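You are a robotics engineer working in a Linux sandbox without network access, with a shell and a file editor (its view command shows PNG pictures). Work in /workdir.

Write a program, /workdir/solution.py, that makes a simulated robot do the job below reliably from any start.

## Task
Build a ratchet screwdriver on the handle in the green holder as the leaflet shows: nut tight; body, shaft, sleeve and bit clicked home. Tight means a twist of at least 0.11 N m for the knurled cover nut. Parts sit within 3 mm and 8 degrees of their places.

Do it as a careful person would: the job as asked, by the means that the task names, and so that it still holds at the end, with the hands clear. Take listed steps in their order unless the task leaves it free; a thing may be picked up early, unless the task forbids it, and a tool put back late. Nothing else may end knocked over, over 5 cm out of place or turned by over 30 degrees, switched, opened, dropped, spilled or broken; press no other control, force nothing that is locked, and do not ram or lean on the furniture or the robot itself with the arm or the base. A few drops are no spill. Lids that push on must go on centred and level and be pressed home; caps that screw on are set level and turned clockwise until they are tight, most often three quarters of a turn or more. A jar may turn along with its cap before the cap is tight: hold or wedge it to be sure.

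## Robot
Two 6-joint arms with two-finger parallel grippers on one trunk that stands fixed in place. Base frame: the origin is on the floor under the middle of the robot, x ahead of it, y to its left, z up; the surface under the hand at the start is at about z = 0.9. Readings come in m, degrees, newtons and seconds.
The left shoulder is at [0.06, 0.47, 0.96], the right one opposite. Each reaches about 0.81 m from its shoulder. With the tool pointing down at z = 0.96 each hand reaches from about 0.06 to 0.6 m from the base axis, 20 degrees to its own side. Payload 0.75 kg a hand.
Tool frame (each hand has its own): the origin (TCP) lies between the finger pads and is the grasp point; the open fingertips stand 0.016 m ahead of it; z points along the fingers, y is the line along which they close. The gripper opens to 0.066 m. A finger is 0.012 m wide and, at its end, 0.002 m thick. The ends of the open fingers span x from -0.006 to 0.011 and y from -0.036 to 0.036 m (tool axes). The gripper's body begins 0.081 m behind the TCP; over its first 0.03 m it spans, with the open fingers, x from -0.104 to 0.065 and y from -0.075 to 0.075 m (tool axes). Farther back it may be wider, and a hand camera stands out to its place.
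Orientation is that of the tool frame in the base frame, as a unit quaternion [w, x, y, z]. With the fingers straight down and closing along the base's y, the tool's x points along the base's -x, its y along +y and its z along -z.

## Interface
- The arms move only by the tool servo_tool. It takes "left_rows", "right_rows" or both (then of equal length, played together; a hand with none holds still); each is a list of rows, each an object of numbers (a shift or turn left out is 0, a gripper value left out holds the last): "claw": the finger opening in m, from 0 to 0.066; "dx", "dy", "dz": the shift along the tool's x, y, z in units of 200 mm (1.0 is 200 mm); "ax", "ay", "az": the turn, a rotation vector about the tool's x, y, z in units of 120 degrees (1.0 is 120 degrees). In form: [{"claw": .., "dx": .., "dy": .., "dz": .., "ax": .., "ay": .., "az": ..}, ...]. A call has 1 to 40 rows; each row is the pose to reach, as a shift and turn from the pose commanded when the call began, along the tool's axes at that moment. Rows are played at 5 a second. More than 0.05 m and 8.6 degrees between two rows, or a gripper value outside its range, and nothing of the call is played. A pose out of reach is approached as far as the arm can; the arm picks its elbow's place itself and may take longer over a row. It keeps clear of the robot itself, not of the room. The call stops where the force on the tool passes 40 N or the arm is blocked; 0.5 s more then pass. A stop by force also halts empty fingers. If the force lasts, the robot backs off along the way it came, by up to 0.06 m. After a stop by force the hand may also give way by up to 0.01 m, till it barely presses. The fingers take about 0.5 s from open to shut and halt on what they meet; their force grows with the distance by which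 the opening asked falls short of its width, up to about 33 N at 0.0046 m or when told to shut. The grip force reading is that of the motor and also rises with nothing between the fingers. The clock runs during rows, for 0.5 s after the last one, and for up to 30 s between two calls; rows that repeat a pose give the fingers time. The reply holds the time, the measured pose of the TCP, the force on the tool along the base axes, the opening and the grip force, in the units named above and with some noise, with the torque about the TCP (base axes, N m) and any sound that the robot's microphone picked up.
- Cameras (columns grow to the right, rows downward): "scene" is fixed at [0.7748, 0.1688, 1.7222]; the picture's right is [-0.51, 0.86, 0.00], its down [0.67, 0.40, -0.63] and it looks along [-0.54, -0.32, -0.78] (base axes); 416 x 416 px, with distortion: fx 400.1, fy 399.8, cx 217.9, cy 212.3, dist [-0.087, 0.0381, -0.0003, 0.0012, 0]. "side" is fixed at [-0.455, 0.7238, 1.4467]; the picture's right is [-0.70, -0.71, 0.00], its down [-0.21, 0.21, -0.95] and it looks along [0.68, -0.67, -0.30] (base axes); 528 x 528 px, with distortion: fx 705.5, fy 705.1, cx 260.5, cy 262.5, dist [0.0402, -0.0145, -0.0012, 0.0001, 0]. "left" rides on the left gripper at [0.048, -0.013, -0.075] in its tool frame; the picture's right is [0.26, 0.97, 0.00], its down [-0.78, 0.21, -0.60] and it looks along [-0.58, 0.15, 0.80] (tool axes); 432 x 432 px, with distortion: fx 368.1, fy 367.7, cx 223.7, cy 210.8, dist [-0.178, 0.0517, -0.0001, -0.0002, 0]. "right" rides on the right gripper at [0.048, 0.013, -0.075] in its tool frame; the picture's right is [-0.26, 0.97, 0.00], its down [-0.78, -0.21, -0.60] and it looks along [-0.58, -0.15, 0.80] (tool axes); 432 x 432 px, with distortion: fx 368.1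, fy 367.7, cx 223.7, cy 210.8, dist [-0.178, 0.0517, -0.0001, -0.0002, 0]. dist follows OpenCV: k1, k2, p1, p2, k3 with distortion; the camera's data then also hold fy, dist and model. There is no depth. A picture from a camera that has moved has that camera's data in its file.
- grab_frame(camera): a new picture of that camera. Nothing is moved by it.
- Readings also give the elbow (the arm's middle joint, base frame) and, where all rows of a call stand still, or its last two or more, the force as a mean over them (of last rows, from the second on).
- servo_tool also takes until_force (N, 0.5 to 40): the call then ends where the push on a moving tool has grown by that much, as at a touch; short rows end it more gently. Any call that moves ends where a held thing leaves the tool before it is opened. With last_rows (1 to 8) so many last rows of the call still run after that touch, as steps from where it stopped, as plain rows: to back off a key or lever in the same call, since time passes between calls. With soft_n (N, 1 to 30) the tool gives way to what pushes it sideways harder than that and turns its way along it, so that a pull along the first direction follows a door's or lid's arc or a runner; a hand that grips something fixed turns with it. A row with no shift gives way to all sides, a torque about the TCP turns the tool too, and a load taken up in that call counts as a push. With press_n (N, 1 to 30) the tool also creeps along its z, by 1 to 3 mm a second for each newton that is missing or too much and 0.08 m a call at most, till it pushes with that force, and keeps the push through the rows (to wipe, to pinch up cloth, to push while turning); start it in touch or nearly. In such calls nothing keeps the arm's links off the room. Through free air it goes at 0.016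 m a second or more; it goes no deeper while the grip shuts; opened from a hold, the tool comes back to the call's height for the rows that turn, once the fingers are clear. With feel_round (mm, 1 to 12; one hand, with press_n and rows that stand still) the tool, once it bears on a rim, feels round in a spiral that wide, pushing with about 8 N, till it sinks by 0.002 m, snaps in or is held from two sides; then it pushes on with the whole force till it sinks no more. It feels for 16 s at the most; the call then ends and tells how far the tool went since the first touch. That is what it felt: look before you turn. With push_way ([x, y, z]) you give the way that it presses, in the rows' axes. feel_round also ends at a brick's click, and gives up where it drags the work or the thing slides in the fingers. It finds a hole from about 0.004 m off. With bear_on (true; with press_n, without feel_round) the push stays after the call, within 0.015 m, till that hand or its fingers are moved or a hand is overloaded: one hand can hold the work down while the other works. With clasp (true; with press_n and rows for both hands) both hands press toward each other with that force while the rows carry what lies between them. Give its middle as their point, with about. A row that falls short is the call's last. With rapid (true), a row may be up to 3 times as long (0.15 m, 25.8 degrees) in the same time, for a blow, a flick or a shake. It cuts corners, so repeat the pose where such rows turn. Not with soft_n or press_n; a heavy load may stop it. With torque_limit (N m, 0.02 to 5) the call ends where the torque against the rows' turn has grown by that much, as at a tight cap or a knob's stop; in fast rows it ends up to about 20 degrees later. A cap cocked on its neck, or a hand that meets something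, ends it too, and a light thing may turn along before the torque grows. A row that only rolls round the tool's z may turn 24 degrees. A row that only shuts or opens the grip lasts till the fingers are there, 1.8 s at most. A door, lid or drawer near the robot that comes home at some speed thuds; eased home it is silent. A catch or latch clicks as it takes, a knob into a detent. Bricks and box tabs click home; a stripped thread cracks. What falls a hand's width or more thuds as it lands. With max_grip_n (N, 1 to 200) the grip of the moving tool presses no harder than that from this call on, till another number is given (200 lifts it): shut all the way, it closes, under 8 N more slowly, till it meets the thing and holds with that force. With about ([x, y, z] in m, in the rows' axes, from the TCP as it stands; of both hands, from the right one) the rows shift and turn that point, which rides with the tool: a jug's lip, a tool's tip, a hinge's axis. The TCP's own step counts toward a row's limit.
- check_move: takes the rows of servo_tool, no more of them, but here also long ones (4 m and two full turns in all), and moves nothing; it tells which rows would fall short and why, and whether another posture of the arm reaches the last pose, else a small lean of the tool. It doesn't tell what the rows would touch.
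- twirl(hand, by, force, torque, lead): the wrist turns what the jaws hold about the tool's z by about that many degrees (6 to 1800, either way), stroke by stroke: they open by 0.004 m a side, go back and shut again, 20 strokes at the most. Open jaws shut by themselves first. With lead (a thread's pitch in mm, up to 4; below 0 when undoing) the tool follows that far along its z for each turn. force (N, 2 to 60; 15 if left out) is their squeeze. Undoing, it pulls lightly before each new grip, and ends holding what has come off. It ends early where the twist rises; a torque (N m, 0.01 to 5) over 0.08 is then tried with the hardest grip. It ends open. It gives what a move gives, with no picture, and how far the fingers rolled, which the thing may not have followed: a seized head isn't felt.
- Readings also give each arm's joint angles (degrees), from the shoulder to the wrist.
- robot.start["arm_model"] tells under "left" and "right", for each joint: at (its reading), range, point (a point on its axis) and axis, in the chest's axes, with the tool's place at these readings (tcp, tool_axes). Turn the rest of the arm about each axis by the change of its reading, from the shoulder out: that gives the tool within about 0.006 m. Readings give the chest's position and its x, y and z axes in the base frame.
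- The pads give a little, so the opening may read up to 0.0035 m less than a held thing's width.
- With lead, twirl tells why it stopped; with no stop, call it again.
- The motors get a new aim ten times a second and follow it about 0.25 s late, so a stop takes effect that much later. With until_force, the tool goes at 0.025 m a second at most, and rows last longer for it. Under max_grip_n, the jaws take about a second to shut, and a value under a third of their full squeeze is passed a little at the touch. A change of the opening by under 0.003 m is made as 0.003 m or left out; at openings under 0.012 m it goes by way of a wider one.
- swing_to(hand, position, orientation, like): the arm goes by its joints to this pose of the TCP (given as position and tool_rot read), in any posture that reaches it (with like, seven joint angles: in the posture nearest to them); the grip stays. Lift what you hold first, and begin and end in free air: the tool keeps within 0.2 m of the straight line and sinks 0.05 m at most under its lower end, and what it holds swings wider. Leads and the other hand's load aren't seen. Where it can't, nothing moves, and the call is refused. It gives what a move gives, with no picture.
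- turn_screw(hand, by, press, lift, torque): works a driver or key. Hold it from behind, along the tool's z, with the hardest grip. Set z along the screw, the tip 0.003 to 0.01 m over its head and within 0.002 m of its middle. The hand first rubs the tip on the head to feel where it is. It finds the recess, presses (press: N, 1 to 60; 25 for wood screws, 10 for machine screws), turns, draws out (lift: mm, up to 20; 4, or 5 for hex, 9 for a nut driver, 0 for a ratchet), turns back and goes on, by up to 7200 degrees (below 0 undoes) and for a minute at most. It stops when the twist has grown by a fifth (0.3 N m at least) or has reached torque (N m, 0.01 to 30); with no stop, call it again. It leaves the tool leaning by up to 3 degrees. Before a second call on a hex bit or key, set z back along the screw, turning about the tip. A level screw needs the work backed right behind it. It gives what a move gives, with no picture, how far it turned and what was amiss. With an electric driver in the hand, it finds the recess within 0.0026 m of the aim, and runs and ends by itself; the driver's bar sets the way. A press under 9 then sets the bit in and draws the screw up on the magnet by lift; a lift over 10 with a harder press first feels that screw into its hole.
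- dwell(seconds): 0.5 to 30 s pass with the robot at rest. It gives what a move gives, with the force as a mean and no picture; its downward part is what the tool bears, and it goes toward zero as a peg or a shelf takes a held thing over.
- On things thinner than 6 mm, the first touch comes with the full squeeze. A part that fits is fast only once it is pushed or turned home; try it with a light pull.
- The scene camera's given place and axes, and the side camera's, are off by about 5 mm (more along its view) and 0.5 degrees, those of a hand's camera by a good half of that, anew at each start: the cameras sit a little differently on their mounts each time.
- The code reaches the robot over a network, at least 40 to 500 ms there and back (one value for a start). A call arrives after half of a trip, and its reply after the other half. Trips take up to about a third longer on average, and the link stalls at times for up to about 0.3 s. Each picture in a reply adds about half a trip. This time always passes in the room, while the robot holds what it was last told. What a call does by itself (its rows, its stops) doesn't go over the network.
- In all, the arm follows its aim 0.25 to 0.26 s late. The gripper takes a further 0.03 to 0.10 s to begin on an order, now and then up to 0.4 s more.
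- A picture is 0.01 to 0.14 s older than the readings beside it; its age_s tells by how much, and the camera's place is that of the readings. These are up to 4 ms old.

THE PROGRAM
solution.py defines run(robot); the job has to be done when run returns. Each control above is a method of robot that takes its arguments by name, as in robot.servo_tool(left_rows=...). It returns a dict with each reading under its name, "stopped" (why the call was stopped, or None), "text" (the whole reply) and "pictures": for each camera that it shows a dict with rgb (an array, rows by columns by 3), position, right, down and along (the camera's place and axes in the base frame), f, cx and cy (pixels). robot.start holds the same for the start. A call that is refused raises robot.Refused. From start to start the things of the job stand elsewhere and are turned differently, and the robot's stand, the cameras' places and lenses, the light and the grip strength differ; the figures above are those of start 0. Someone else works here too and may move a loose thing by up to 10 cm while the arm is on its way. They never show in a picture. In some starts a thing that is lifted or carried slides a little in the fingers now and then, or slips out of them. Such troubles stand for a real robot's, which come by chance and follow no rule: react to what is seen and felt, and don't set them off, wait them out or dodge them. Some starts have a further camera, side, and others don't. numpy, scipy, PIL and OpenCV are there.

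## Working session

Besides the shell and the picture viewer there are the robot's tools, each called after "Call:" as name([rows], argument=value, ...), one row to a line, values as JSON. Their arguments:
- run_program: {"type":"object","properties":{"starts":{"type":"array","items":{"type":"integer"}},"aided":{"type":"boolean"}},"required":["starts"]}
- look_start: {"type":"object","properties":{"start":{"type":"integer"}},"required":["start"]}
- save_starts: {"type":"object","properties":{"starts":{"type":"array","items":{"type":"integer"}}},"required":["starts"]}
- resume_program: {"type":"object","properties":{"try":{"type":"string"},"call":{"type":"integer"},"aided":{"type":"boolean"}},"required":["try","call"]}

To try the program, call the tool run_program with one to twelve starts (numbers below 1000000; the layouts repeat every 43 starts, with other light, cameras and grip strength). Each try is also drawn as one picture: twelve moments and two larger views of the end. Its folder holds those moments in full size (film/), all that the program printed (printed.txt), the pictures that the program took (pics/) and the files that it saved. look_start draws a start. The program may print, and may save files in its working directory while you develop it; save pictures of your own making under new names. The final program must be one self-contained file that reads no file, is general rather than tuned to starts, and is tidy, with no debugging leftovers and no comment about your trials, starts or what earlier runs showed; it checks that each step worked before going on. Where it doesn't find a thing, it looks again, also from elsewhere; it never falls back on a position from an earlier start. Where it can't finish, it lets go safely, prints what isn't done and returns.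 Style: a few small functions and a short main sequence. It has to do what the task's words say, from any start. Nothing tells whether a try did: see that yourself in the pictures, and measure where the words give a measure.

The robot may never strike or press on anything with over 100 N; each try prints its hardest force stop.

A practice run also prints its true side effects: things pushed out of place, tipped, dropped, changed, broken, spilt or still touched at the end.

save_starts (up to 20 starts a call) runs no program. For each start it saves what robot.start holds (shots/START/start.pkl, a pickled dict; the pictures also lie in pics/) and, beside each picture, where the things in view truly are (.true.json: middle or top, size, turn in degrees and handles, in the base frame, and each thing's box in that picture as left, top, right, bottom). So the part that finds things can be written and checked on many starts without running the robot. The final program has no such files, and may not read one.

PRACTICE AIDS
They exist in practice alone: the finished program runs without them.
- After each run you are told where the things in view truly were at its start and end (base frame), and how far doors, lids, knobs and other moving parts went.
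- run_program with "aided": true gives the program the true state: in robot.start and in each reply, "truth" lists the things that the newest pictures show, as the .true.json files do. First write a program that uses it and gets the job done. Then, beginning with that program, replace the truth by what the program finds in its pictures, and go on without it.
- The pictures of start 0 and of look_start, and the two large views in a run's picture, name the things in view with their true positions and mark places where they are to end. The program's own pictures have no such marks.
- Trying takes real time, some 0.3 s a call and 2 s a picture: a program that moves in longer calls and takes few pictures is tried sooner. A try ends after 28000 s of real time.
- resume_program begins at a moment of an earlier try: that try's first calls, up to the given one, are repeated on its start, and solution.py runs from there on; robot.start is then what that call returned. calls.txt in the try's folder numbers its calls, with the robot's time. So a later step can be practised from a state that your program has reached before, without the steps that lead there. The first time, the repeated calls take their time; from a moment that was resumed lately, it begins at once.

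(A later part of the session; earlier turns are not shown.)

```bash
cd /workdir; L=runs/053_start77/log.txt; grep -E "MOUNT|^!!|plan|found" $L | cut -c1-140; sed -n '/MOUNT nut/,/DONE nut/p' $L | grep -E "stroke|!!|nut:" | sed -E 's/ +look [0-9]+ r d[0-9.]+ \[[^]]*\] [0-9./]+ +//; s/ F\[.*//; s/ T $//; s/ +stroke//' | awk '{gsub(/ +/," "); printf "%s%s", $0, (NR%4?" | ":"\n")}' | cut -c1-200 | head -50
```

```text
MOUNT nut call 358 clock 848.3 real 286
 plan nut right cost 345 lean 50 50 w39 to body up [0.596, -0.071, 1.033] [44, 48, 50, 37, 43, -51] [34, 32, 57, 14, 42, -18] 5s
!! the nut is not home call 690
MOUNT nut call 693 clock 1620.0 real 754
!! the nut is not where it was call 694
MOUNT nut call 697 clock 1626.0 real 757
 found [ 0.596 -0.071  1.032] T 
MOUNT shaft call 1031 clock 2428.8 real 1216
 plan shaft right cost 360 lean 50 50 w11 to gear up [0.594, -0.069, 1.041] [63, 48, 47, -21, 38, 28] [34, 33, 49, 14, 49, -18] 3s
MOUNT magnet call 1097 clock 2566.2 real 1298
 plan magnet right cost 353 lean 60 60 w6 to shaft up [0.594, -0.072, 1.106] [69, 37, 77, -71, 34, 89] [37, 26, 60, -4, 34, 5] 5s
MOUNT sleeve call 1124 clock 2624.5 real 1334
 plan sleeve right cost 351 lean 60 60 w15 to shaft up [0.594, -0.072, 1.103] [64, 33, 82, -71, 30, 87] [37, 26, 58, -4, 36, 5] 4s
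MOUNT bit call 1186 clock 2742.5 real 1397
 plan bit right cost 305 lean 20 -70 w8 to sleeve up [0.595, -0.072, 1.12] [50, 37, 64, -16, 66, 52] [31, 23, 68, 44, 26, 133] 6s
!! the bit does not go in call 1449
MOUNT bit call 1465 clock 3335.1 real 1828
 found [0.367 0.06  0.903] T 
 plan bit right cost 311 lean 20 -70 w8 to sleeve up [0.596, -0.072, 1.12] [60, 38, 63, 0, 60, 0] [33, 22, 70, 30, 21, 148] 9s
!! the hand can not get there as it holds the part call 1623
MOUNT bit call 1641 clock 3712.9 real 2105
 found [0.365 0.054 0.903] T 
 plan bit right cost 340 lean 25 -70 w8 to sleeve up [0.596, -0.072, 1.12] [66, 37, 65, -18, 60, 9] [29, 25, 65, 52, 33, 124] 8s
!! the fingers have missed the bit call 1663
MOUNT bit call 1666 clock 3763.8 real 2135
 found [0.367 0.055 0.903] T 
 plan bit right cost 327 lean 25 -70 w8 to sleeve up [0.596, -0.072, 1.12] [54, 38, 63, 19, 62, -12] [41, 22, 69, -35, 24, -141] 9s
!! the hand can not get there as it holds the part call 1796
MOUNT bit call 1812 clock 4071.6 real 2381
 found [0.368 0.061 0.903] T 
 plan bit right cost 331 lean 29 -65 w8 to sleeve up [0.596, -0.071, 1.12] [54, 36, 68, 22, 55, -15] [42, 25, 62, -33, 35, -143] 8s
nut:0.73 [-0.1 -0.0 -0.0 -0.1 0.2 -0.0] | nut:0.65 [0.3 0.2 -0.0 0.1 -0.1 -0.0] | nut:0.60 [0.1 0.1 0.0 -0.0 -0.0 0.0] | body:0.71 nut:0.68 [0.2 -0.3 -0.0 -0.1 0.0 -1.4]
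body:0.61 nut:0.72 [-0.0 -0.1 0.0 -0.3 0.0 -0.3] | body:0.45 nut:0.67 [-0.1 -0.1 0.1 -0.3 0.5 -0.2] | nut:0.72 [0.3 0.6 2.8 -0.2 0.1 -0.0] | nut:0.73 [-0.1 -0.3 1.4 0.3 -0.0 -0.0]
nut:0.47 [-0.1 -0.3 -0.0 -0.0 -0.3 0.0] |  [0.05 0.04 0.08 0.12] | nut:0.65 [-0.3 0.1 0.1 0.3 -0.0 0.0] |  [0.06 0.13 0.03 0.13]
nut:0.69 [-0.1 -0.1 -0.2 -0.0 -0.4 -0.0] |  [0.06 0.07 0.08 0.04] | nut:0.58 [-0.1 -0.1 -0.1 -0.4 -0.4 0.0] |  [-0.02 -0.04 -0.03 0.05]
nut:0.54 [-0.3 -0.2 -0.1 -0.3 0.2 0.0] |  [0.02 0.07 0.11 0.07] | nut:0.79 [-0.2 -0.2 -0.9 -0.3 -0.3 -0.0] |  [ 0.09 -0.01 0.11 0.04]
nut:0.53 [0.1 0.0 0.4 -0.2 -0.1 0.0] |  [-0.01 0. 0.08 0.04] | nut:0.61 [-0.2 -0.2 0.0 0.4 -0.0 0.0] |  [0.05 0.05 0.06 0.07]
nut:0.70 [0.0 -0.1 -0.9 0.1 -0.8 0.0] |  [0. 0.06 0.23 0.22] | nut:0.70 [0.1 0.4 0.1 0.4 -1.0 -0.0] |  [0.26 0.15 0.34 0.3 ]
nut:0.69 [0.3 0.2 -0.2 0.1 -0.5 0.0] |  [0.09 0.16 0.15 0.35] | nut:0.64 [0.1 -0.2 0.0 0.2 -0.6 -0.0] |  [0.18 0.25]
nut:0.61 [-0.1 0.0 -0.2 0.1 0.1 0.0] |  [0.13 0.22 0.38] | nut:0.70 [0.2 0.2 0.0 -0.2 -0.4 0.0] |  [0.12 0.23 0.36]
nut:0.57 [-0.0 -0.0 -0.4 0.4 0.4 -0.0] |  [0.14 0.28 0.27] | nut:0.61 [-0.2 0.2 -0.2 0.1 0.1 -0.0] |  [0.1 0.25 0.39]
nut:0.63 [0.3 -0.0 -0.3 -0.4 -0.3 -0.0] |  [0.1 0.2 0.3] | nut:0.52 [-0.1 -0.2 0.3 0.1 -0.4 -0.0] |  [0.16 0.25 0.2 ]
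nut:0.63 [0.1 -0.2 -0.4 -0.1 -0.5 0.0] |  [0.15 0.31 0.39] | nut:0.59 [0.1 0.1 -0.7 -0.0 0.9 -0.0] |  [0.15 0.3 0.31]
nut:0.71 [0.0 0.2 -0.3 0.0 0.9 0.0] |  [0.11 0.28 0.38] | nut:0.74 [0.1 -0.0 -0.2 0.1 0.5 -0.0] |  [0.17 0.33]
nut:0.71 [0.1 -0.0 -0.0 0.1 0.1 0.0] |  [0.17 0.22 0.36] | nut:0.74 [-0.0 0.1 -0.0 0.4 0.2 -0.0] |  [0.14 0.29 0.35]
nut:0.74 [0.1 0.1 0.2 0.3 -0.8 -0.0] |  [0.24 0.3 ] | nut:0.72 [-0.0 -0.0 -0.2 -0.4 0.3 -0.0] |  [0.21 0.31]
nut:0.74 [-0.1 0.0 -0.2 0.1 0.5 -0.0] |  [0.18 0.21] | nut:0.58 [0.7 -0.9 3.4 -1.1 3.2 0.3] | !! the nut is not home call 690
nut:0.37 [0.0 0.0 0.0 0.0 0.0 0.0] | !! the nut is not where it was call 694 | nut:0.71 [0.1 -0.0 -0.1 -0.0 0.1 0.0] | nut:0.71 [-0.0 0.1 0.0 -0.1 -0.2 0.0]
holder:0.65 nut:0.71 [-0.0 0.0 -0.0 -0.0 0.0 -0.0] | nut:0.71 [-0.0 0.0 -0.0 0.1 -0.0 0.0] | nut:0.69 [-0.0 0.4 0.3 -0.2 -0.2 0.0] | nut:0.69 [-0.3 -0.0 -0.0 0.8 -1.2 0.0]
 [0.23 0.19] | nut:0.69 [-0.2 -0.0 0.2 0.4 -0.4 -0.0] |  [0.26 0.32] | nut:0.68 [-0.1 -0.1 0.1 0.3 -0.2 -0.0]
 [0.23 0.2 ] | nut:0.73 [-0.0 0.0 -0.1 0.2 0.2 0.0] |  [0.19 0.19] | nut:0.73 [-0.2 0.1 0.1 -0.3 -0.2 -0.0]
 [0.15 0.12 0.19 0.21] | nut:0.69 [-0.0 0.0 0.0 0.2 -0.1 0.0] |  [0.23 0.2 ] | nut:0.75 [0.1 0.0 0.2 0.4 -0.7 -0.0]
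 [0.22 0.21] | nut:0.70 [-0.2 -0.1 0.0 -0.4 -0.1 -0.0] |  [0.17 0.16 0.18 0.24] | nut:0.75 [0.0 -0.0 -0.2 0.1 0.3 0.0]
 [0.26 0.2 ] | nut:0.73 [-0.2 0.0 0.1 -0.1 -0.0 0.0] |  [0.24 0.19] | nut:0.69 [0.1 -0.1 0.2 0.4 -0.3 -0.0]
 [0.25 0.2 ] | nut:0.69 [-0.0 0.1 -0.0 -0.2 -0.1 0.0] |  [0.18 0.21] | nut:0.73 [-0.0 0.0 -0.0 -0.2 0.1 0.0]
 [0.23 0.22] | nut:0.76 [0.0 0.1 -0.1 0.2 0.2 -0.0] |  [0.2 0.25] | nut:0.73 [-0.1 -0.0 0.1 0.1 -0.0 0.0]
 [0.2 0.2] | nut:0.72 [0.1 0.1 -0.2 0.2 0.3 -0.0] |  [0.18 0.29] | nut:0.72 [0.1 0.0 -0.2 -0.3 0.4 0.0]
 [0.24 0.19] | nut:0.74 [0.1 0.1 -0.1 0.4 0.0 0.0] |  [0.25 0.22] | nut:0.75 [0.2 0.0 -0.1 0.2 0.3 0.0]
 [0.24 0.18] | nut:0.77 [0.1 -0.1 -0.2 -0.2 0.3 -0.0] |  [0.23 0.21] | nut:0.73 [-0.0 0.0 0.1 0.2 -0.3 0.0]
 [0.24 0.24] | nut:0.76 [-0.1 -0.1 0.0 -0.2 -0.1 -0.0] |  [0.17 0.17 0.21] | nut:0.68 [-0.0 -0.1 0.3 -0.1 -0.7 0.0]
 [0.24 0.2 ] | nut:0.74 [0.0 0.1 -0.1 0.3 0.1 0.0] |  [0.21 0.17] | nut:0.73 [-0.0 -0.1 0.0 0.1 0.0 -0.0]
 [0.22 0.25] | nut:0.69 [0.1 0.0 0.1 -0.1 -0.3 0.0] |  [0.23 0.21] | nut:0.73 [-0.1 -0.0 -0.0 -0.1 -0.0 0.0]
 [0.28 0.2 ] | nut:0.76 [0.1 0.0 0.2 0.4 -0.6 -0.0] |  [0.2 0.2] | nut:0.69 [0.0 -0.1 -0.1 -0.5 0.3 -0.0]
 [0.13 0.1 0.31 0.25] | nut:0.71 [-0.0 -0.0 -0.1 -0.2 0.3 -0.0] |  [0.11 0.26 0.27] | nut:0.74 [0.0 0.1 0.1 0.0 -0.2 0.0]
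 [0.19 0.22] | nut:0.70 [-0.0 0.0 -0.1 0.3 0.3 0.0] |  [0.21 0.21] | nut:0.74 [0.1 0.0 -0.2 -0.2 0.6 -0.0]
 [0.17 0.19 0.21] | nut:0.75 [0.0 -0.0 0.1 -0.4 -0.4 0.0] |  [0.16 0.23 0.17] | nut:0.75 [-0.1 0.0 -0.1 0.5 0.2 0.0]
 [0.23 0.18] | nut:0.72 [-0.0 -0.0 0.1 -0.3 -0.3 -0.0] |  [0.21 0.23] | nut:0.74 [-0.0 0.0 0.1 -0.0 -0.1 -0.0]
 [0.21 0.18] | nut:0.74 [-0.0 0.1 -0.2 0.4 0.4 -0.0] |  [0.23 0.17 0.24 0.25] | nut:0.73 [0.1 0.2 -0.2 -0.6 1.9 0.2]
```

```bash
cd /workdir; cp -r src bak/src_054; cat src/mk.sh; wc -l src/*.py; cat src/h_work.py
```

```text
cd /workdir/src; cat a_geo.py b_vis.py c_mod.py d_hand.py e_bench.py f_plan.py g_look.py h_work.py > ../dev/libx.py; cat ../dev/libx.py "$@" > ../solution.py; python -c "import ast;ast.parse(open('../solution.py').read())"
   125 src/a_geo.py
   291 src/b_vis.py
    93 src/c_mod.py
   202 src/d_hand.py
   124 src/e_bench.py
   217 src/f_plan.py
   303 src/g_look.py
   344 src/h_work.py
     1 src/x_arg.py
    10 src/x_bit.py
   141 src/x_dbg.py
    17 src/x_drop.py
    30 src/x_exp.py
    11 src/x_res.py
  1909 total


# ---------------------------------------------------------------- handling the parts

ATTEMPTS = 12
THREAD, TIGHT = 3 * 360, 0.17  # the degrees that the nut takes, and the twist in N m at which it counts as tight
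# for a part that does not go in: mm farther from the camera, which tells depth least well, and degrees of twist
VARIATIONS = (0, 0), (0, 0), (-1, 0), (1, 0), (0, 8), (0, -8), (-2, 0), (2, 0), (0, 16), (0, -16), (0, 24), (0, -24), (0, 30)


def check(bench, hand, part, spread):
    """Looks at the part; if it is not where it should be, or something was heard to fall, it counts as lost."""
    part.missed = hand.thudded
    part.known = not part.missed and part.shown(look(bench, hand, part, {part: spread}), 0.3 if hand.clicked else 0.4)
    require(part.known, f'the {part.name} is not where it was')


def clearance(bench, hand, tool):
    """How many mm the fingers are above the ground, with the tool in this pose."""
    points = np.vstack([apply(pose, shape.skin) for shape, pose in hand.fingers(tool, hand.width())])
    return (points - bench.ground(points))[:, 2].min() / MM


def allow(bench, hand, tool):
    """Makes sure that the hand can take this pose, which has changed with the way its load sits in the fingers."""
    angles, room = joints(hand.side, tool), Obstacles(bench.known(but=bench.load(hand))).room(hand, tool, hand.width())
    require(room > -5 and (RANGES[0] < angles).all() and (angles < RANGES[1]).all(), 'the hand can not get there as it holds the part')


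def pick(bench, part, move):
    def tool(height):
        return within_reach(hand, shift(z=height) @ part.pose() @ move.pick)

    hand, obstacles = move.hand, Obstacles(bench.known(but=part))
    opening = move.width + max((15, 12, 9, 6.5, 4), key=lambda gap: min(gap / 2, obstacles.room(hand, tool(0), move.width + gap) + 3))
    clear = (part.points()[:, 2].max() - (tool(0) @ TIP)[2, 3]) / MM + 5
    travel(bench, hand, tool(clear + 20), opening)
    check(bench, hand, part, STANDING)
    hand.move(tool(clear + 3))
    check(bench, hand, part, STANDING / 2)
    hand.settle(tool(clear + 3), TIP, 1, 3)
    hand.move(tool(2), step=6)
    check(bench, hand, part, STANDING / 2)
    hand.settle(tool(2), TIP, 0.5, 1.5)
    if clearance(bench, hand, tool(0)) > 1.5:
        hand.dip(tool(-0.5), TIP)
    else:
        for opening in (opening, move.width + 3):
            hand.grip(opening)
            hand.touch(TIP)
        hand.correct(shift(z=-np.clip(clearance(bench, hand, hand.pose()), -3, 3)) @ hand.pose())
    off = change(np.eye(4), inv(hand.pose() @ TIP) @ tool(0) @ TIP)
    part.width = hand.grip(0)
    part.known = bool(max(1.5, 0.6 * min(move.width, part.kind.width)) < part.width < move.width + 4)
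    require(part.known, f'the fingers have missed the {part.name}')
    sunk = part.kind.mouth if part.parent is bench.host(part) else (bench.ground(part.points()) - part.points()).max() / MM
    part.parent, part.local = hand, TIP @ nudged(np.eye(4), off * [1, 0, 1, 0, 1, 0]) @ inv(move.hold @ TIP)
    hand.rise(14 + sunk)


def set_down(bench, hand, part, goal):
    """Brings the held part down till it rests at its goal on the table or the board."""
    travel(bench, hand, shift(z=20) @ goal.pose() @ inv(part.local))
    watch(bench, hand, bench.board, part, HELD)
    allow(bench, hand, shift(z=5) @ goal.pose() @ inv(part.local))
    hand.move(shift(z=9) @ goal.pose() @ inv(part.local))
    look(bench, hand, bench.board, {part: HELD / 2})
    hand.settle(shift(z=6) @ goal.pose() @ inv(part.local), part.local, 1.5, 2)
    hand.touch(part.local)


def went_in(bench, hand, part, place, goal, free):
    """Whether the held part is deep enough in its goal and, if it has met something on the way, still straight."""
    local = part.local
    matches = look(bench, hand, place.parent, {part: HELD / 2}) if free else watch(bench, hand, place.parent, part, HELD / 2, 0.58)
    pose = inv(goal.pose()) @ part.pose()
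    deep = pose[2, 3] / MM < place.depth + min(3.7, (place.mouth - place.depth) / 2) and np.hypot(*pose[:2, 3]) < 5 * MM
    if deep and part.shown(matches, 0.3) and pose[2, 2] > np.cos(7 * DEG):
        return True
    part.local = local


def landing(hand, part, place, goal):
    """Where the held part has met the rim, in mm from the goal; if it seems to float, it is farther from the camera than it looks."""
    off, sight = (part.pose() - goal.pose())[:3, 3] / MM, (part.pose() - hand.pose() @ hand.mount)[:3, 3]
    return (off - sight / sight[2] * np.clip(off[2] - place.mouth, 0, 1.5))[:2]


def insert(bench, hand, part, place, goal):
    """Brings the held part down into its goal, as far as it goes freely; after a miss, a little aside or turned."""
    def tool(height, aside=(0, 0), twist=0):
        return shift(*aside, height) @ goal.pose() @ spin(z=twist) @ inv(part.local)

    # a pawl keeps to the outer wall of its slot, or its foot lands on the bush
    drift, blind, outward = np.zeros(2), False, place.parent.pose()[:2, :2] @ np.sign(part.kind.seat[:2])
    for attempt, (farther, twist) in enumerate(VARIATIONS):
        travel(bench, hand, tool(place.mouth + 30))
        peek = np.random.normal(0, 5 * blind, 2) - 45 * flat(tool(0)) * tool(0)[:2, 2]
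        hand.move(within_reach(hand, tool(place.mouth + 18, peek), 25))
        matches = watch(bench, hand, place.parent, part, HELD, closely=attempt % 4 == 1 or not attempt and part.name == 'shaft')
        require(hand.width() > part.width / 2, f'the {part.name} has slipped out')
        require(part.shown(matches, 0.36), f'the {part.name} is askew in the fingers')
        if blind := not any(match > 0.45 and thing.root() is place.parent.root() for thing, match in matches.items()):
            hand.checked = None
            continue
        allow(bench, hand, tool(place.depth + 2))
        hand.move(tool(place.mouth + 6, twist=twist))
        look(bench, hand, place.parent, {part: HELD / 2})
        sight = (goal.pose() - hand.pose() @ hand.mount)[:2, 3]
        aside = farther * sight / np.linalg.norm(sight) + np.random.normal(0, min(0.1 * attempt, 0.5), 2) - drift
        hand.enter(tool(place.mouth, aside + 0.8 * outward, twist), part.local)
        if (rest := hand.above(tool(place.mouth), part.local)) < 1.8:
            free = hand.sink(tool(place.depth, aside + 1.6 * outward, twist), part.local)
            if went_in(bench, hand, part, place, goal, free and rest < -0.7):
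                return
        drift = 0.6 * drift + 0.4 * np.clip(landing(hand, part, place, goal) - aside, -3, 3)
        hand.rise(place.mouth + 5 - hand.above(tool(0), part.local))
    raise Mishap(f'the {part.name} does not go in')


def carry(bench, part, move):
    """Takes the part, unless it is held already, to the move's target and lets go of it."""
    hand, place, goal, sure = move.hand, move.place, Thing('goal', None), upright(part.pose())
    goal.put(place.parent or bench.footing(move.target), move.target)
    if part.parent is not hand:
        pick(bench, part, move)
    if place.mouth:
        insert(bench, hand, part, place, goal)
    else:
        set_down(bench, hand, part, goal)
    top = (part.points()[:, 2].max() - (hand.pose() @ TIP)[2, 3]) / MM
    hand.grip(max(hand.width() + 7, part.kind.width + 6))
    kept = [0, 0, 0.6 * (part.kind.push is not None)] if place.mouth else [1, 1, 0]
    part.put(goal.parent, frame((part.pose() - goal.pose())[:3, 3] * kept) @ goal.pose())
    hand.rise(top + 12)
    if not sure:
        part.known = still_there(bench, part)


def push(bench, part):
    """Presses the part down till it clicks: with the fingertips on its top, or the pointed bit between them."""
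    hand, kind, obstacles = bench.right, part.kind, Obstacles(bench.known(but=part))
    pointed, opening = kind.name == 'bit', kind.push or 0
    corner, top = shift(8.8, 0, 16), shift(z=16 if pointed else kind.height)
    ways = np.vstack([turned(top, min(kind.symmetry, 180)) @ pointing(heading, lean) @ inv(corner)
                      for heading in (50, 90, 130) for lean in range(3, 68, 4)])
    ways = ways[strain(hand, part.pose() @ ways) < 1000]
    require(len(ways), f'the hand can not reach the {part.name} to press it home')
    way = ways[np.argmin([strain(hand, tool) + crowding(obstacles, hand, tool, opening) + 250 * (tool[2, 2] > -0.7)
                          for tool in part.pose() @ ways])]
    travel(bench, hand, shift(z=22) @ part.pose() @ way, opening)
    check(bench, hand, part, SEATED)
    hand.move(shift(z=6) @ part.pose() @ way)
    check(bench, hand, part, SEATED / 2)
    if pointed:
        hand.settle(part.pose() @ way, corner, 0.5)
        part.known = 2.5 < hand.grip(0) < kind.width + 3
        part.missed = not part.known
        require(part.known, f'the fingers have missed the {part.name}')
    else:
        hand.enter(part.pose() @ way, corner)
    for force in (12, 18, 23, 27) if kind.push is not None else (6,):
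        if not hand.clicked and hand.above(bench.seat(part) @ way, corner) > -5:
            hand.press(corner, force)
    hand.grip(opening)
    part.local[2, 3] = kind.seat[2] * MM
    hand.rise(20)


def stroke(hand, tools):
    """Turns what the hand grips through these poses, or till it resists. Returns the share of the way and whether it did."""
    twists, pairs = [0], list(zip(tools[1::2], tools[2::2]))
    for pair in pairs:
        hand.move(*pair, learn=False)
        twists.append(-np.dot(hand.read('torque'), hand.reading()[:3, 2]))
        if resists := min(twists[-2:]) > TIGHT:
            break
    return (len(twists) - 1) / len(pairs), resists


def sweeps(bench, hand, nut):
    """The longest stroke in degrees that the hand can give the nut, and the tool's poses along it in the nut's frame."""
    obstacles = Obstacles(bench.known(but=nut))
    for angle in (120, 90, 60):
        ways = np.array([[spin(z=z / 2) @ hold for z in np.linspace(angle, -angle, 9)] for hold in grasps(nut, nut.pose()).holds])
        strains = strain(hand, nut.pose() @ ways).max(1)
        for way in ways[np.argsort(strains)[:(strains < 1000).sum()]]:
            if min(obstacles.room(hand, tool, 50) for tool in nut.pose() @ way[::2]) > 1:
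                return angle, way
    raise Mishap('the hand finds no way to turn the nut')


def tighten(bench, nut):
    """Turns the nut clockwise, stroke by stroke, till it resists and the fingers slip on it.

    The joints' friction can feel the same, so that counts only after more than the thread's length."""
    hand, done, resists = bench.right, 0, False
    angle, way = sweeps(bench, hand, nut)
    travel(bench, hand, shift(z=25) @ nut.pose() @ way[0], 50)
    check(bench, hand, nut, SEATED * [1, 1, 1, 1, 1, 0])
    while done < THREAD * (1.2 if resists else 1.8):
        if done:
            hand.move(*(nut.pose() @ way)[-3::-2], step=30)
        hand.move(nut.pose() @ way[0], step=8)
        check(bench, hand, nut, SEATED * [1, 1, 0.5, 1, 1, 0])
        hand.settle(nut.pose() @ way[0], TIP, 0.7, 1.5)
        hand.grip(0, 26 if done < 1.35 * THREAD else 200)
        share, resists = stroke(hand, [shift(z=-0.05 * k) @ tool for k, tool in enumerate(nut.pose() @ way)])
        done += share * angle
        hand.grip(50)
    hand.rise(25)


def secure(bench, part):
    """Gets a part that is on its host home, and makes sure that it is."""
    hand, kind, firm = bench.right, part.kind, part.name == 'nut' or part.kind.push is not None
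    check(bench, hand, part, SEATED)
    if firm and not hand.clicked or proud(part) > 2:
        (tighten if part.name == 'nut' else push)(bench, part)
        check(bench, hand, part, SEATED)
    require(proud(part) < (0.6 if firm and not hand.clicked else 2), f'the {part.name} is not home')
    part.local = shift(*kind.seat) @ spin(z=azimuth(part.local[:, 0]))


def make_room(bench, part):
    """Slides the board a little away from a part that lies too close to it for the fingers."""
    obstacles, spot = Obstacles(bench.known()), apply(inv(bench.board.pose()), part.points()).mean(0)[:2] / MM
    axis = np.argmax(abs(spot) - BOARD)
    edge = spin(z=azimuth(np.eye(2)[axis] * spot)) @ shift(x=BOARD[axis], z=-15)
    options = [(strain(hand, tool) + crowding(obstacles, hand, tool, 0) + abs(along), hand, way)
               for hand, along, heading, lean in product(bench.hands, range(-50, 51, 25), range(0, 360, 30), (0, 15, 30, 45))
               for way in [shift(15, along) @ pointing(heading, lean) @ inv(TIP)] for tool in [bench.board.pose() @ edge @ way]]
    cost, hand, way = min(options, key=lambda option: option[0])
    require(cost < 1000, f'the {part.name} lies too close to the board')
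    travel(bench, hand, bench.board.pose() @ edge @ shift(z=40) @ way, 0)
    look(bench, hand, bench.board)
    hand.move(*(bench.board.pose() @ edge @ shift(x=x, z=z) @ way for x, z in ((0, 0), (-32, 0), (-10, 0), (-10, 40))), step=3)
    bench.board.known = False


def put_down(bench, hand, part):
    """Sets the held part down wherever that works; it will have to be looked for."""
    obstacles, hold = Obstacles(bench.known(but=part)), inv(part.local)[None]
    places = [stand(bench, part, attitude, obstacles) for attitude in (np.eye(4), lying(part))]
    for place in [spare_hole(bench), *places[::-1]] if part.name == 'shaft' else places[::-1 if part.name == 'bit' else 1]:
        move = easiest(hand, Grasps(hold, hold, np.array([hand.width()]), np.zeros(1)), place, obstacles)
        if move.hand and part.parent is hand:
            with suppress(Mishap):
                carry(bench, part, move)
                part.known = False
    require(part.parent is not hand, f'the {part.name} can not be put down')


def write_off(bench, part):
    """Notes that the part has left the fingers: it will have dropped into its seat or straight down."""
    pose, seat, part.known, part.missed = part.pose(), bench.seat(part), False, part.parent.thudded
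    if np.linalg.norm((seat - pose)[:2, 3]) < 10 * MM:
        part.put(bench.host(part), seat @ spin(z=azimuth((inv(seat) @ pose)[:, 0])))
    else:
        pose = frame(bench.ground(pose[None, :3, 3])[0])
        part.put(bench.footing(pose), pose)


def recover(bench):
    """After a mishap the hands let go of what is not theirs, back off, and put down what they still hold."""
    for hand in bench.hands:
        if (part := bench.load(hand)) and hand.grip(0) < part.width / 2:
            write_off(bench, part)
        if not hand.resting():
            with suppress(Mishap, bench.robot.Refused):
                if not bench.load(hand):
                    hand.grip(hand.width() + 6)
                hand.move(within_reach(hand, shift(z=35) @ hand.pose()), step=6, learn=False)
            with suppress(bench.robot.Refused):
                hand.swing(hand.reading())
        if bench.load(hand):
            put_down(bench, hand, part)


def persist(bench, job, *arguments):
    """Does a job; after a mishap it goes on from what has come of that."""
    for attempt in range(ATTEMPTS):
        try:
            if attempt:
                recover(bench)
            return job(bench, *arguments)
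        except (Mishap, bench.robot.Refused) as mishap:
            print(trouble := str(mishap))
    raise Mishap(trouble)


def mount(bench, part):
    """Gets the part from wherever it is to its seat. One that is cocked or has twice not gone home is set on anew."""
    if not bench.board.known:
        survey(bench)
    for _ in range(7):
        if not part.known:
            find(bench, part)
        if part.parent is bench.host(part) and (proud(part) < 1 or part.misfits < 2 and part.local[2, 2] > np.cos(10 * DEG)):
            part.misfits += 1
            return secure(bench, part)
        move, part.misfits = next_move(bench, part), 0
        if not move.hand and part.parent is None and bench.on_board(part.points()).max() > -12:
            make_room(bench, part)
        part.known = bool(move.hand)
        require(move.hand, f'the hands find no way to take the {part.name} to its place')
        carry(bench, part, move)
    raise Mishap(f'the {part.name} has not got to its seat')


def fetch_early(bench, part):
    """Finds the loose part, and moves it now if the finished screwdriver would be in the way of taking it."""
    if not part.known:
        find(bench, part)
    later = bench.finished(but=part)
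    late = next_move(later, part).cost
    if late > 4 * RELAY and (early := next_move(bench, part, later)).hand and early.cost < late + 20:
        carry(bench, part, early)
        require(part.known, f'the {part.name} is not where it was put')


def withdraw(bench):
    for hand in bench.hands:
        if not hand.resting():
            park(bench, hand)


def run(robot):
    bench = Bench(robot)
    left = list(bench.parts)
    try:
        persist(bench, survey)
        with suppress(Mishap):
            persist(bench, fetch_early, left[-1])
        while left:
            bench.right.clicked = False
            persist(bench, mount, left[0])
            left.pop(0)
    except Mishap:
        print('Not done:', ', '.join(part.name for part in left))
        with suppress(Mishap):
            persist(bench, recover)
    with suppress(Mishap):
        persist(bench, withdraw)
```

```bash
cd /workdir; ls; ls runs 2>/dev/null | tail -8; grep -n "def proud" -A6 src/*.py; cat src/x_dbg.py | head -150; cat dev/sm.sh
```

```text
bak
dev
old
pics
runs
shots
solution.py
src
start0
v
051_start118
051_start122
051_start124
051_start125
051_start77
051_start95
052_start111
053_start77
src/g_look.py:218:def proud(part):
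src/g_look.py-219-    """By how many mm the part stands above its seat."""
src/g_look.py-220-    return part.local[2, 3] / MM - part.kind.seat[2]
src/g_look.py-221-
src/g_look.py-222-
src/g_look.py-223-def perches(bench, hand, part, picture):
src/g_look.py-224-    """The poses in which the part may sit on its host: at any height, or, if it is squat and looks so, cocked in the mouth."""


import pickle, os, time, traceback
LOGF = open('log.txt', 'w')
np.set_printoptions(suppress=True, linewidth=200)
D = dict(n=0, calls=0, last=None, fits=[], t0=time.time(), rep=None)
def log(*a): print(*a, file=LOGF, flush=True)
_print = print
def print(*a, **k):
    _print(*a, **k)
    if not k: log('!!', *a, 'call', D['calls'])
def fmt(v): return '[' + ' '.join(f'{a:.1f}' for a in np.asarray(v) / UNITS[:len(v)]) + ']'
def draw(pic, shapes, name, scale=2):
    im = cv2.resize((255 * (pic.rgb[..., ::-1] / 255.) ** .75).astype(np.uint8), None, fx=scale, fy=scale, interpolation=cv2.INTER_CUBIC)
    if shapes:
        for p in pic.outline(shapes, 3)[2]: cv2.circle(im, tuple(np.round(((p + .5) * scale - .5) * 16).astype(int)), 11, (0, 0, 255), -1, cv2.LINE_AA, 4)
    cv2.imwrite(name + '.jpg', im, [1, 85])
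WORD = {'body': 'ratchet body', 'nut': 'cover nut', 'bit': 'head bit', 'handle': 'bare', 'holder': 'bare'}
def tru(name):
    w = WORD.get(name, name.split()[0])
    return ' | '.join(f"{t['centre'][:2]} y{t['yaw']:.0f} t{t['tilt']} z{t['foot_top_z'][0]}" for t in (D['last'] or {}).get('truth', []) if w in t['name'] and 'socket' not in t['name'])
class Counted:
    def __init__(s, r): s.r = r; s.start = r.start; s.Refused = r.Refused
    def __getattr__(s, k):
        def f(**a):
            D['calls'] += 1; r = getattr(s.r, k)(**a)
            if k == 'grab_frame': D['last'] = r
            else:
                D['rep'] = r
                extra = [l for l in r['text'].split('\n') if l and not l.startswith(('left', 'right', 'chest', 'clock', 'stops so', 'stopped'))]
                if extra or r['stopped']: log('     <', D['calls'], r['stopped'] or '', *[e[:150] for e in extra])
            return r
        return f
def force(h): return f"F{list(h.read('wrist_force'))} w{h.width():.1f}"
def wrap(name):
    def deco(g):
        f = globals()[name]; globals()[name] = lambda *a, **k: g(f, *a, **k)
    return deco
@wrap('fit')
def _(f, picture, scene, spread):
    r = f(picture, scene, spread); D['fits'].append((picture, scene(r[1]), r)); return r
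@wrap('look')
def _(f, bench, hand, anchor, loose={}, picture=None):
    D['fits'] = []; old = hand.pose(); olds = {t: t.pose() for t in loose}; locs = {t: t.local for t in loose}; d = hand.doubt()[0]
    m = f(bench, hand, anchor, loose, picture)
    if D.get('quiet'): D['quiet'] -= 1; D['among'].append(m.get(next(iter(loose)), 0)); return m
    D['n'] += 1
    pic, shapes, r = max(D['fits'], key=lambda e: e[2][0]); who = next(iter(loose), anchor)
    draw(pic, shapes, f"{D['n']:03d}{who.name.replace(' ', '')}")
    D.setdefault('shots', []).append((D['n'], hand.side, D['last']['pictures'].get(hand.side), old, hand.mount, hand.width()))
    log('   look', D['n'], hand.side[0], 'd%.1f' % d, fmt(change(old, hand.pose())), '/'.join('%.2f' % e[2][0] for e in D['fits']), f'{anchor.name}:{m.get(anchor, -1):.2f}' * (anchor is not who),
        f'{who.name}:{m.get(who, -1):.2f}', *[fmt(change(locs[t], t.local)) for t in loose], 'T', tru(who.name))
    return m
@wrap('sight')
def _(f, picture, camera, *a):
    D['fits'] = []; t0 = time.time(); s, pose = f(picture, camera, *a); D['n'] += 1
    if D['fits']: pic, shapes, r = max(D['fits'], key=lambda e: e[2][0]); draw(pic, shapes, f"{D['n']:03d}sight")
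    log('   sight', D['n'], *['%.2f' % e[2][0] for e in D['fits']], pose is not None and (pose[:3, 3].round(3).tolist(), round(pose[2, 2], 1), round(azimuth(pose[:, 0 if pose[2, 2] > .7 else 2]))), '%.0fs' % (time.time() - t0))
    return s, pose
@wrap('glance')
def _(f, bench, part, hand, spots):
    r = f(bench, part, hand, spots); log('  glance', part.name, '%.2f' % r[0], r[1] is not None and apply(r[1], part.shape.skin).mean(0).round(3).tolist(), 'T', tru(part.name)); return r
@wrap('next_move')
def _(f, bench, part, later=None):
    t0 = time.time(); m = f(bench, part, later); q = lambda t: (joints(m.hand.side, t) / DEG).round().astype(int).tolist()
    lean = lambda t: round(np.arccos(min(1, -t[2, 2])) / DEG * np.sign(-t[2, 0]))
    if m.hand: log(' plan', part.name, m.hand.side, 'cost %.0f' % m.cost, 'lean', lean(part.pose() @ m.pick), lean(m.target @ m.hold), 'w%.0f' % m.width, 'to', getattr(m.place.parent, 'name', 'table'), 'up' * bool(upright(m.target)), m.target[:3, 3].round(3).tolist(), q(part.pose() @ m.pick), q(m.target @ m.hold), '%.0fs' % (time.time() - t0))
    else: log(' plan none')
    return m
@wrap('route')
def _(f, hand, goal, opening, obstacles, load):
    t0 = time.time(); start = hand.pose(); r = f(hand, goal, opening, obstacles, load)
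    d = [((p - e)[:3, 3] / MM).round() for p, e in zip((r[0], r[-2]), (start, goal))]
    if load or time.time() - t0 > 6: log('   route', getattr(load, 'name', ''), len(r), *d, '%.0fs' % (time.time() - t0))
    return r
@wrap('pick')
def _(f, bench, part, move):
    f(bench, part, move); log('  picked', force(move.hand))
@wrap('insert')
def _(f, bench, hand, part, place, goal):
    f(bench, hand, part, place, goal); log('  release', fmt(change(goal.pose(), part.pose())), force(hand))
@wrap('set_down')
def _(f, bench, hand, part, goal):
    f(bench, hand, part, goal); log('  release', fmt(change(goal.pose(), part.pose())), force(hand))
@wrap('look_among')
def _(f, bench, hand, anchor, part, spread, candidates, picture, *a):
    D['quiet'] = len(candidates); D['among'] = []; m = f(bench, hand, anchor, part, spread, candidates, picture, *a)
    log('    among', *['%.0f' % (100 * v) for v in D['among']], fmt(change(candidates[0], part.local)), 'yaw %.0f' % azimuth(part.pose()[:, 0])); return m
@wrap('stroke')
def _(f, hand, tools):
    D['tw'] = []; r = f(hand, tools); log('  stroke', np.round(D['tw'], 2), force(hand)); return r
@wrap('recover')
def _(f, bench):
    log(' recover', [getattr(bench.load(h), 'name', None) for h in bench.hands], [round(h.width(), 1) for h in bench.hands]); f(bench)
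@wrap('find')
def _(f, bench, part):
    log(' find', part.name); f(bench, part); log(' found', part.pose()[:3, 3].round(3), 'T', tru(part.name))
@wrap('mount')
def _(f, bench, part):
    state = [{k: v for k, v in h.__dict__.items() if k != 'robot'} for h in bench.hands], [(getattr(t.parent, 'name', None), t.local, t.known) for t in bench.things], D['calls'], D['n']
    for h in state[0]: h['reply'] = {k: v for k, v in h['reply'].items() if k != 'pictures'}
    name = f"state_{part.name.replace(' ', '')}"; D[name] = D.get(name, -1) + 1; pickle.dump(state, open(name + str(D[name] or '') + '.pkl', 'wb'))
    log('MOUNT', part.name, 'call', D['calls'], 'clock', D['rep']['clock'], 'real %.0f' % (time.time() - D['t0'])); f(bench, part)
    log('DONE', part.name, 'yaw %.0f' % azimuth(part.pose()[:, 0]), 'T', tru(part.name))
for _name in ('enter', 'sink', 'press'):
    def _w(f, name):
        def g(self, a, b):
            c = D['calls']; r = f(self, a, b)
            log('    ', name, fmt(change(a @ b, self.pose() @ b)) if name != 'press' else b, force(self), D['calls'] - c, r)
            return r
        return g
    setattr(Hand, _name, _w(getattr(Hand, _name), _name))
def resumed(robot, path):
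    H, T, D['calls'], D['n'] = pickle.load(open(path, 'rb')); Hand.mount_error = lambda s: np.zeros(6)
    bench = Bench(robot); by = {t.name: t for t in bench.things}; D['rep'] = H[0]['reply']
    for h, d in zip(bench.hands, H): h.__dict__.update(d)
    for t, (p, l, k) in zip(bench.things, T): t.parent, t.local, t.known = by.get(p), l, k
    bench.leaflet.shape = bench.leaflet.shape.mask()
    return bench
@wrap('run')
def _(f, robot):
    try: f(Counted(robot))
    except Exception: log(traceback.format_exc()); raise
    finally: pickle.dump(D.get('shots'), open('shots.pkl', 'wb')); log('END calls', D['calls'], 'real %.0f' % (time.time() - D['t0']))

def _send(f):
    def g(self, aims, *a, **k):
        q0 = self.angles()
        try: return f(self, aims, *a, **k)
        except Mishap:
            log('    SEND', self.side, 'from', (q0 / DEG).round(), 'now', (self.angles() / DEG).round(), np.round(self.read('joint angles')), 'n', len(aims))
            for aim in aims[::max(1, len(aims) // 6)] + [aims[-1]]: log('       ', (joints(self.side, aim) / DEG).round(), aim[:3, 3].round(3))
            raise
    return g
Hand.send = _send(Hand.send)
def _read(f):
    def g(self, name):
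        if name == 'torque': D.setdefault('tw', []).append(-np.dot(f(self, name), self.reading()[:3, 2]))
        return f(self, name)
    return g
Hand.read = _read(Hand.read)
# summary of tries: sm.sh 033
cd /workdir/runs; for d in $1_start*; do echo "== $d $(tail -1 $d/log.txt)"; grep -E "^!!|^ recover|^ found" $d/log.txt | cut -c1-${2:-130} | uniq | head -${3:-14}; done
```

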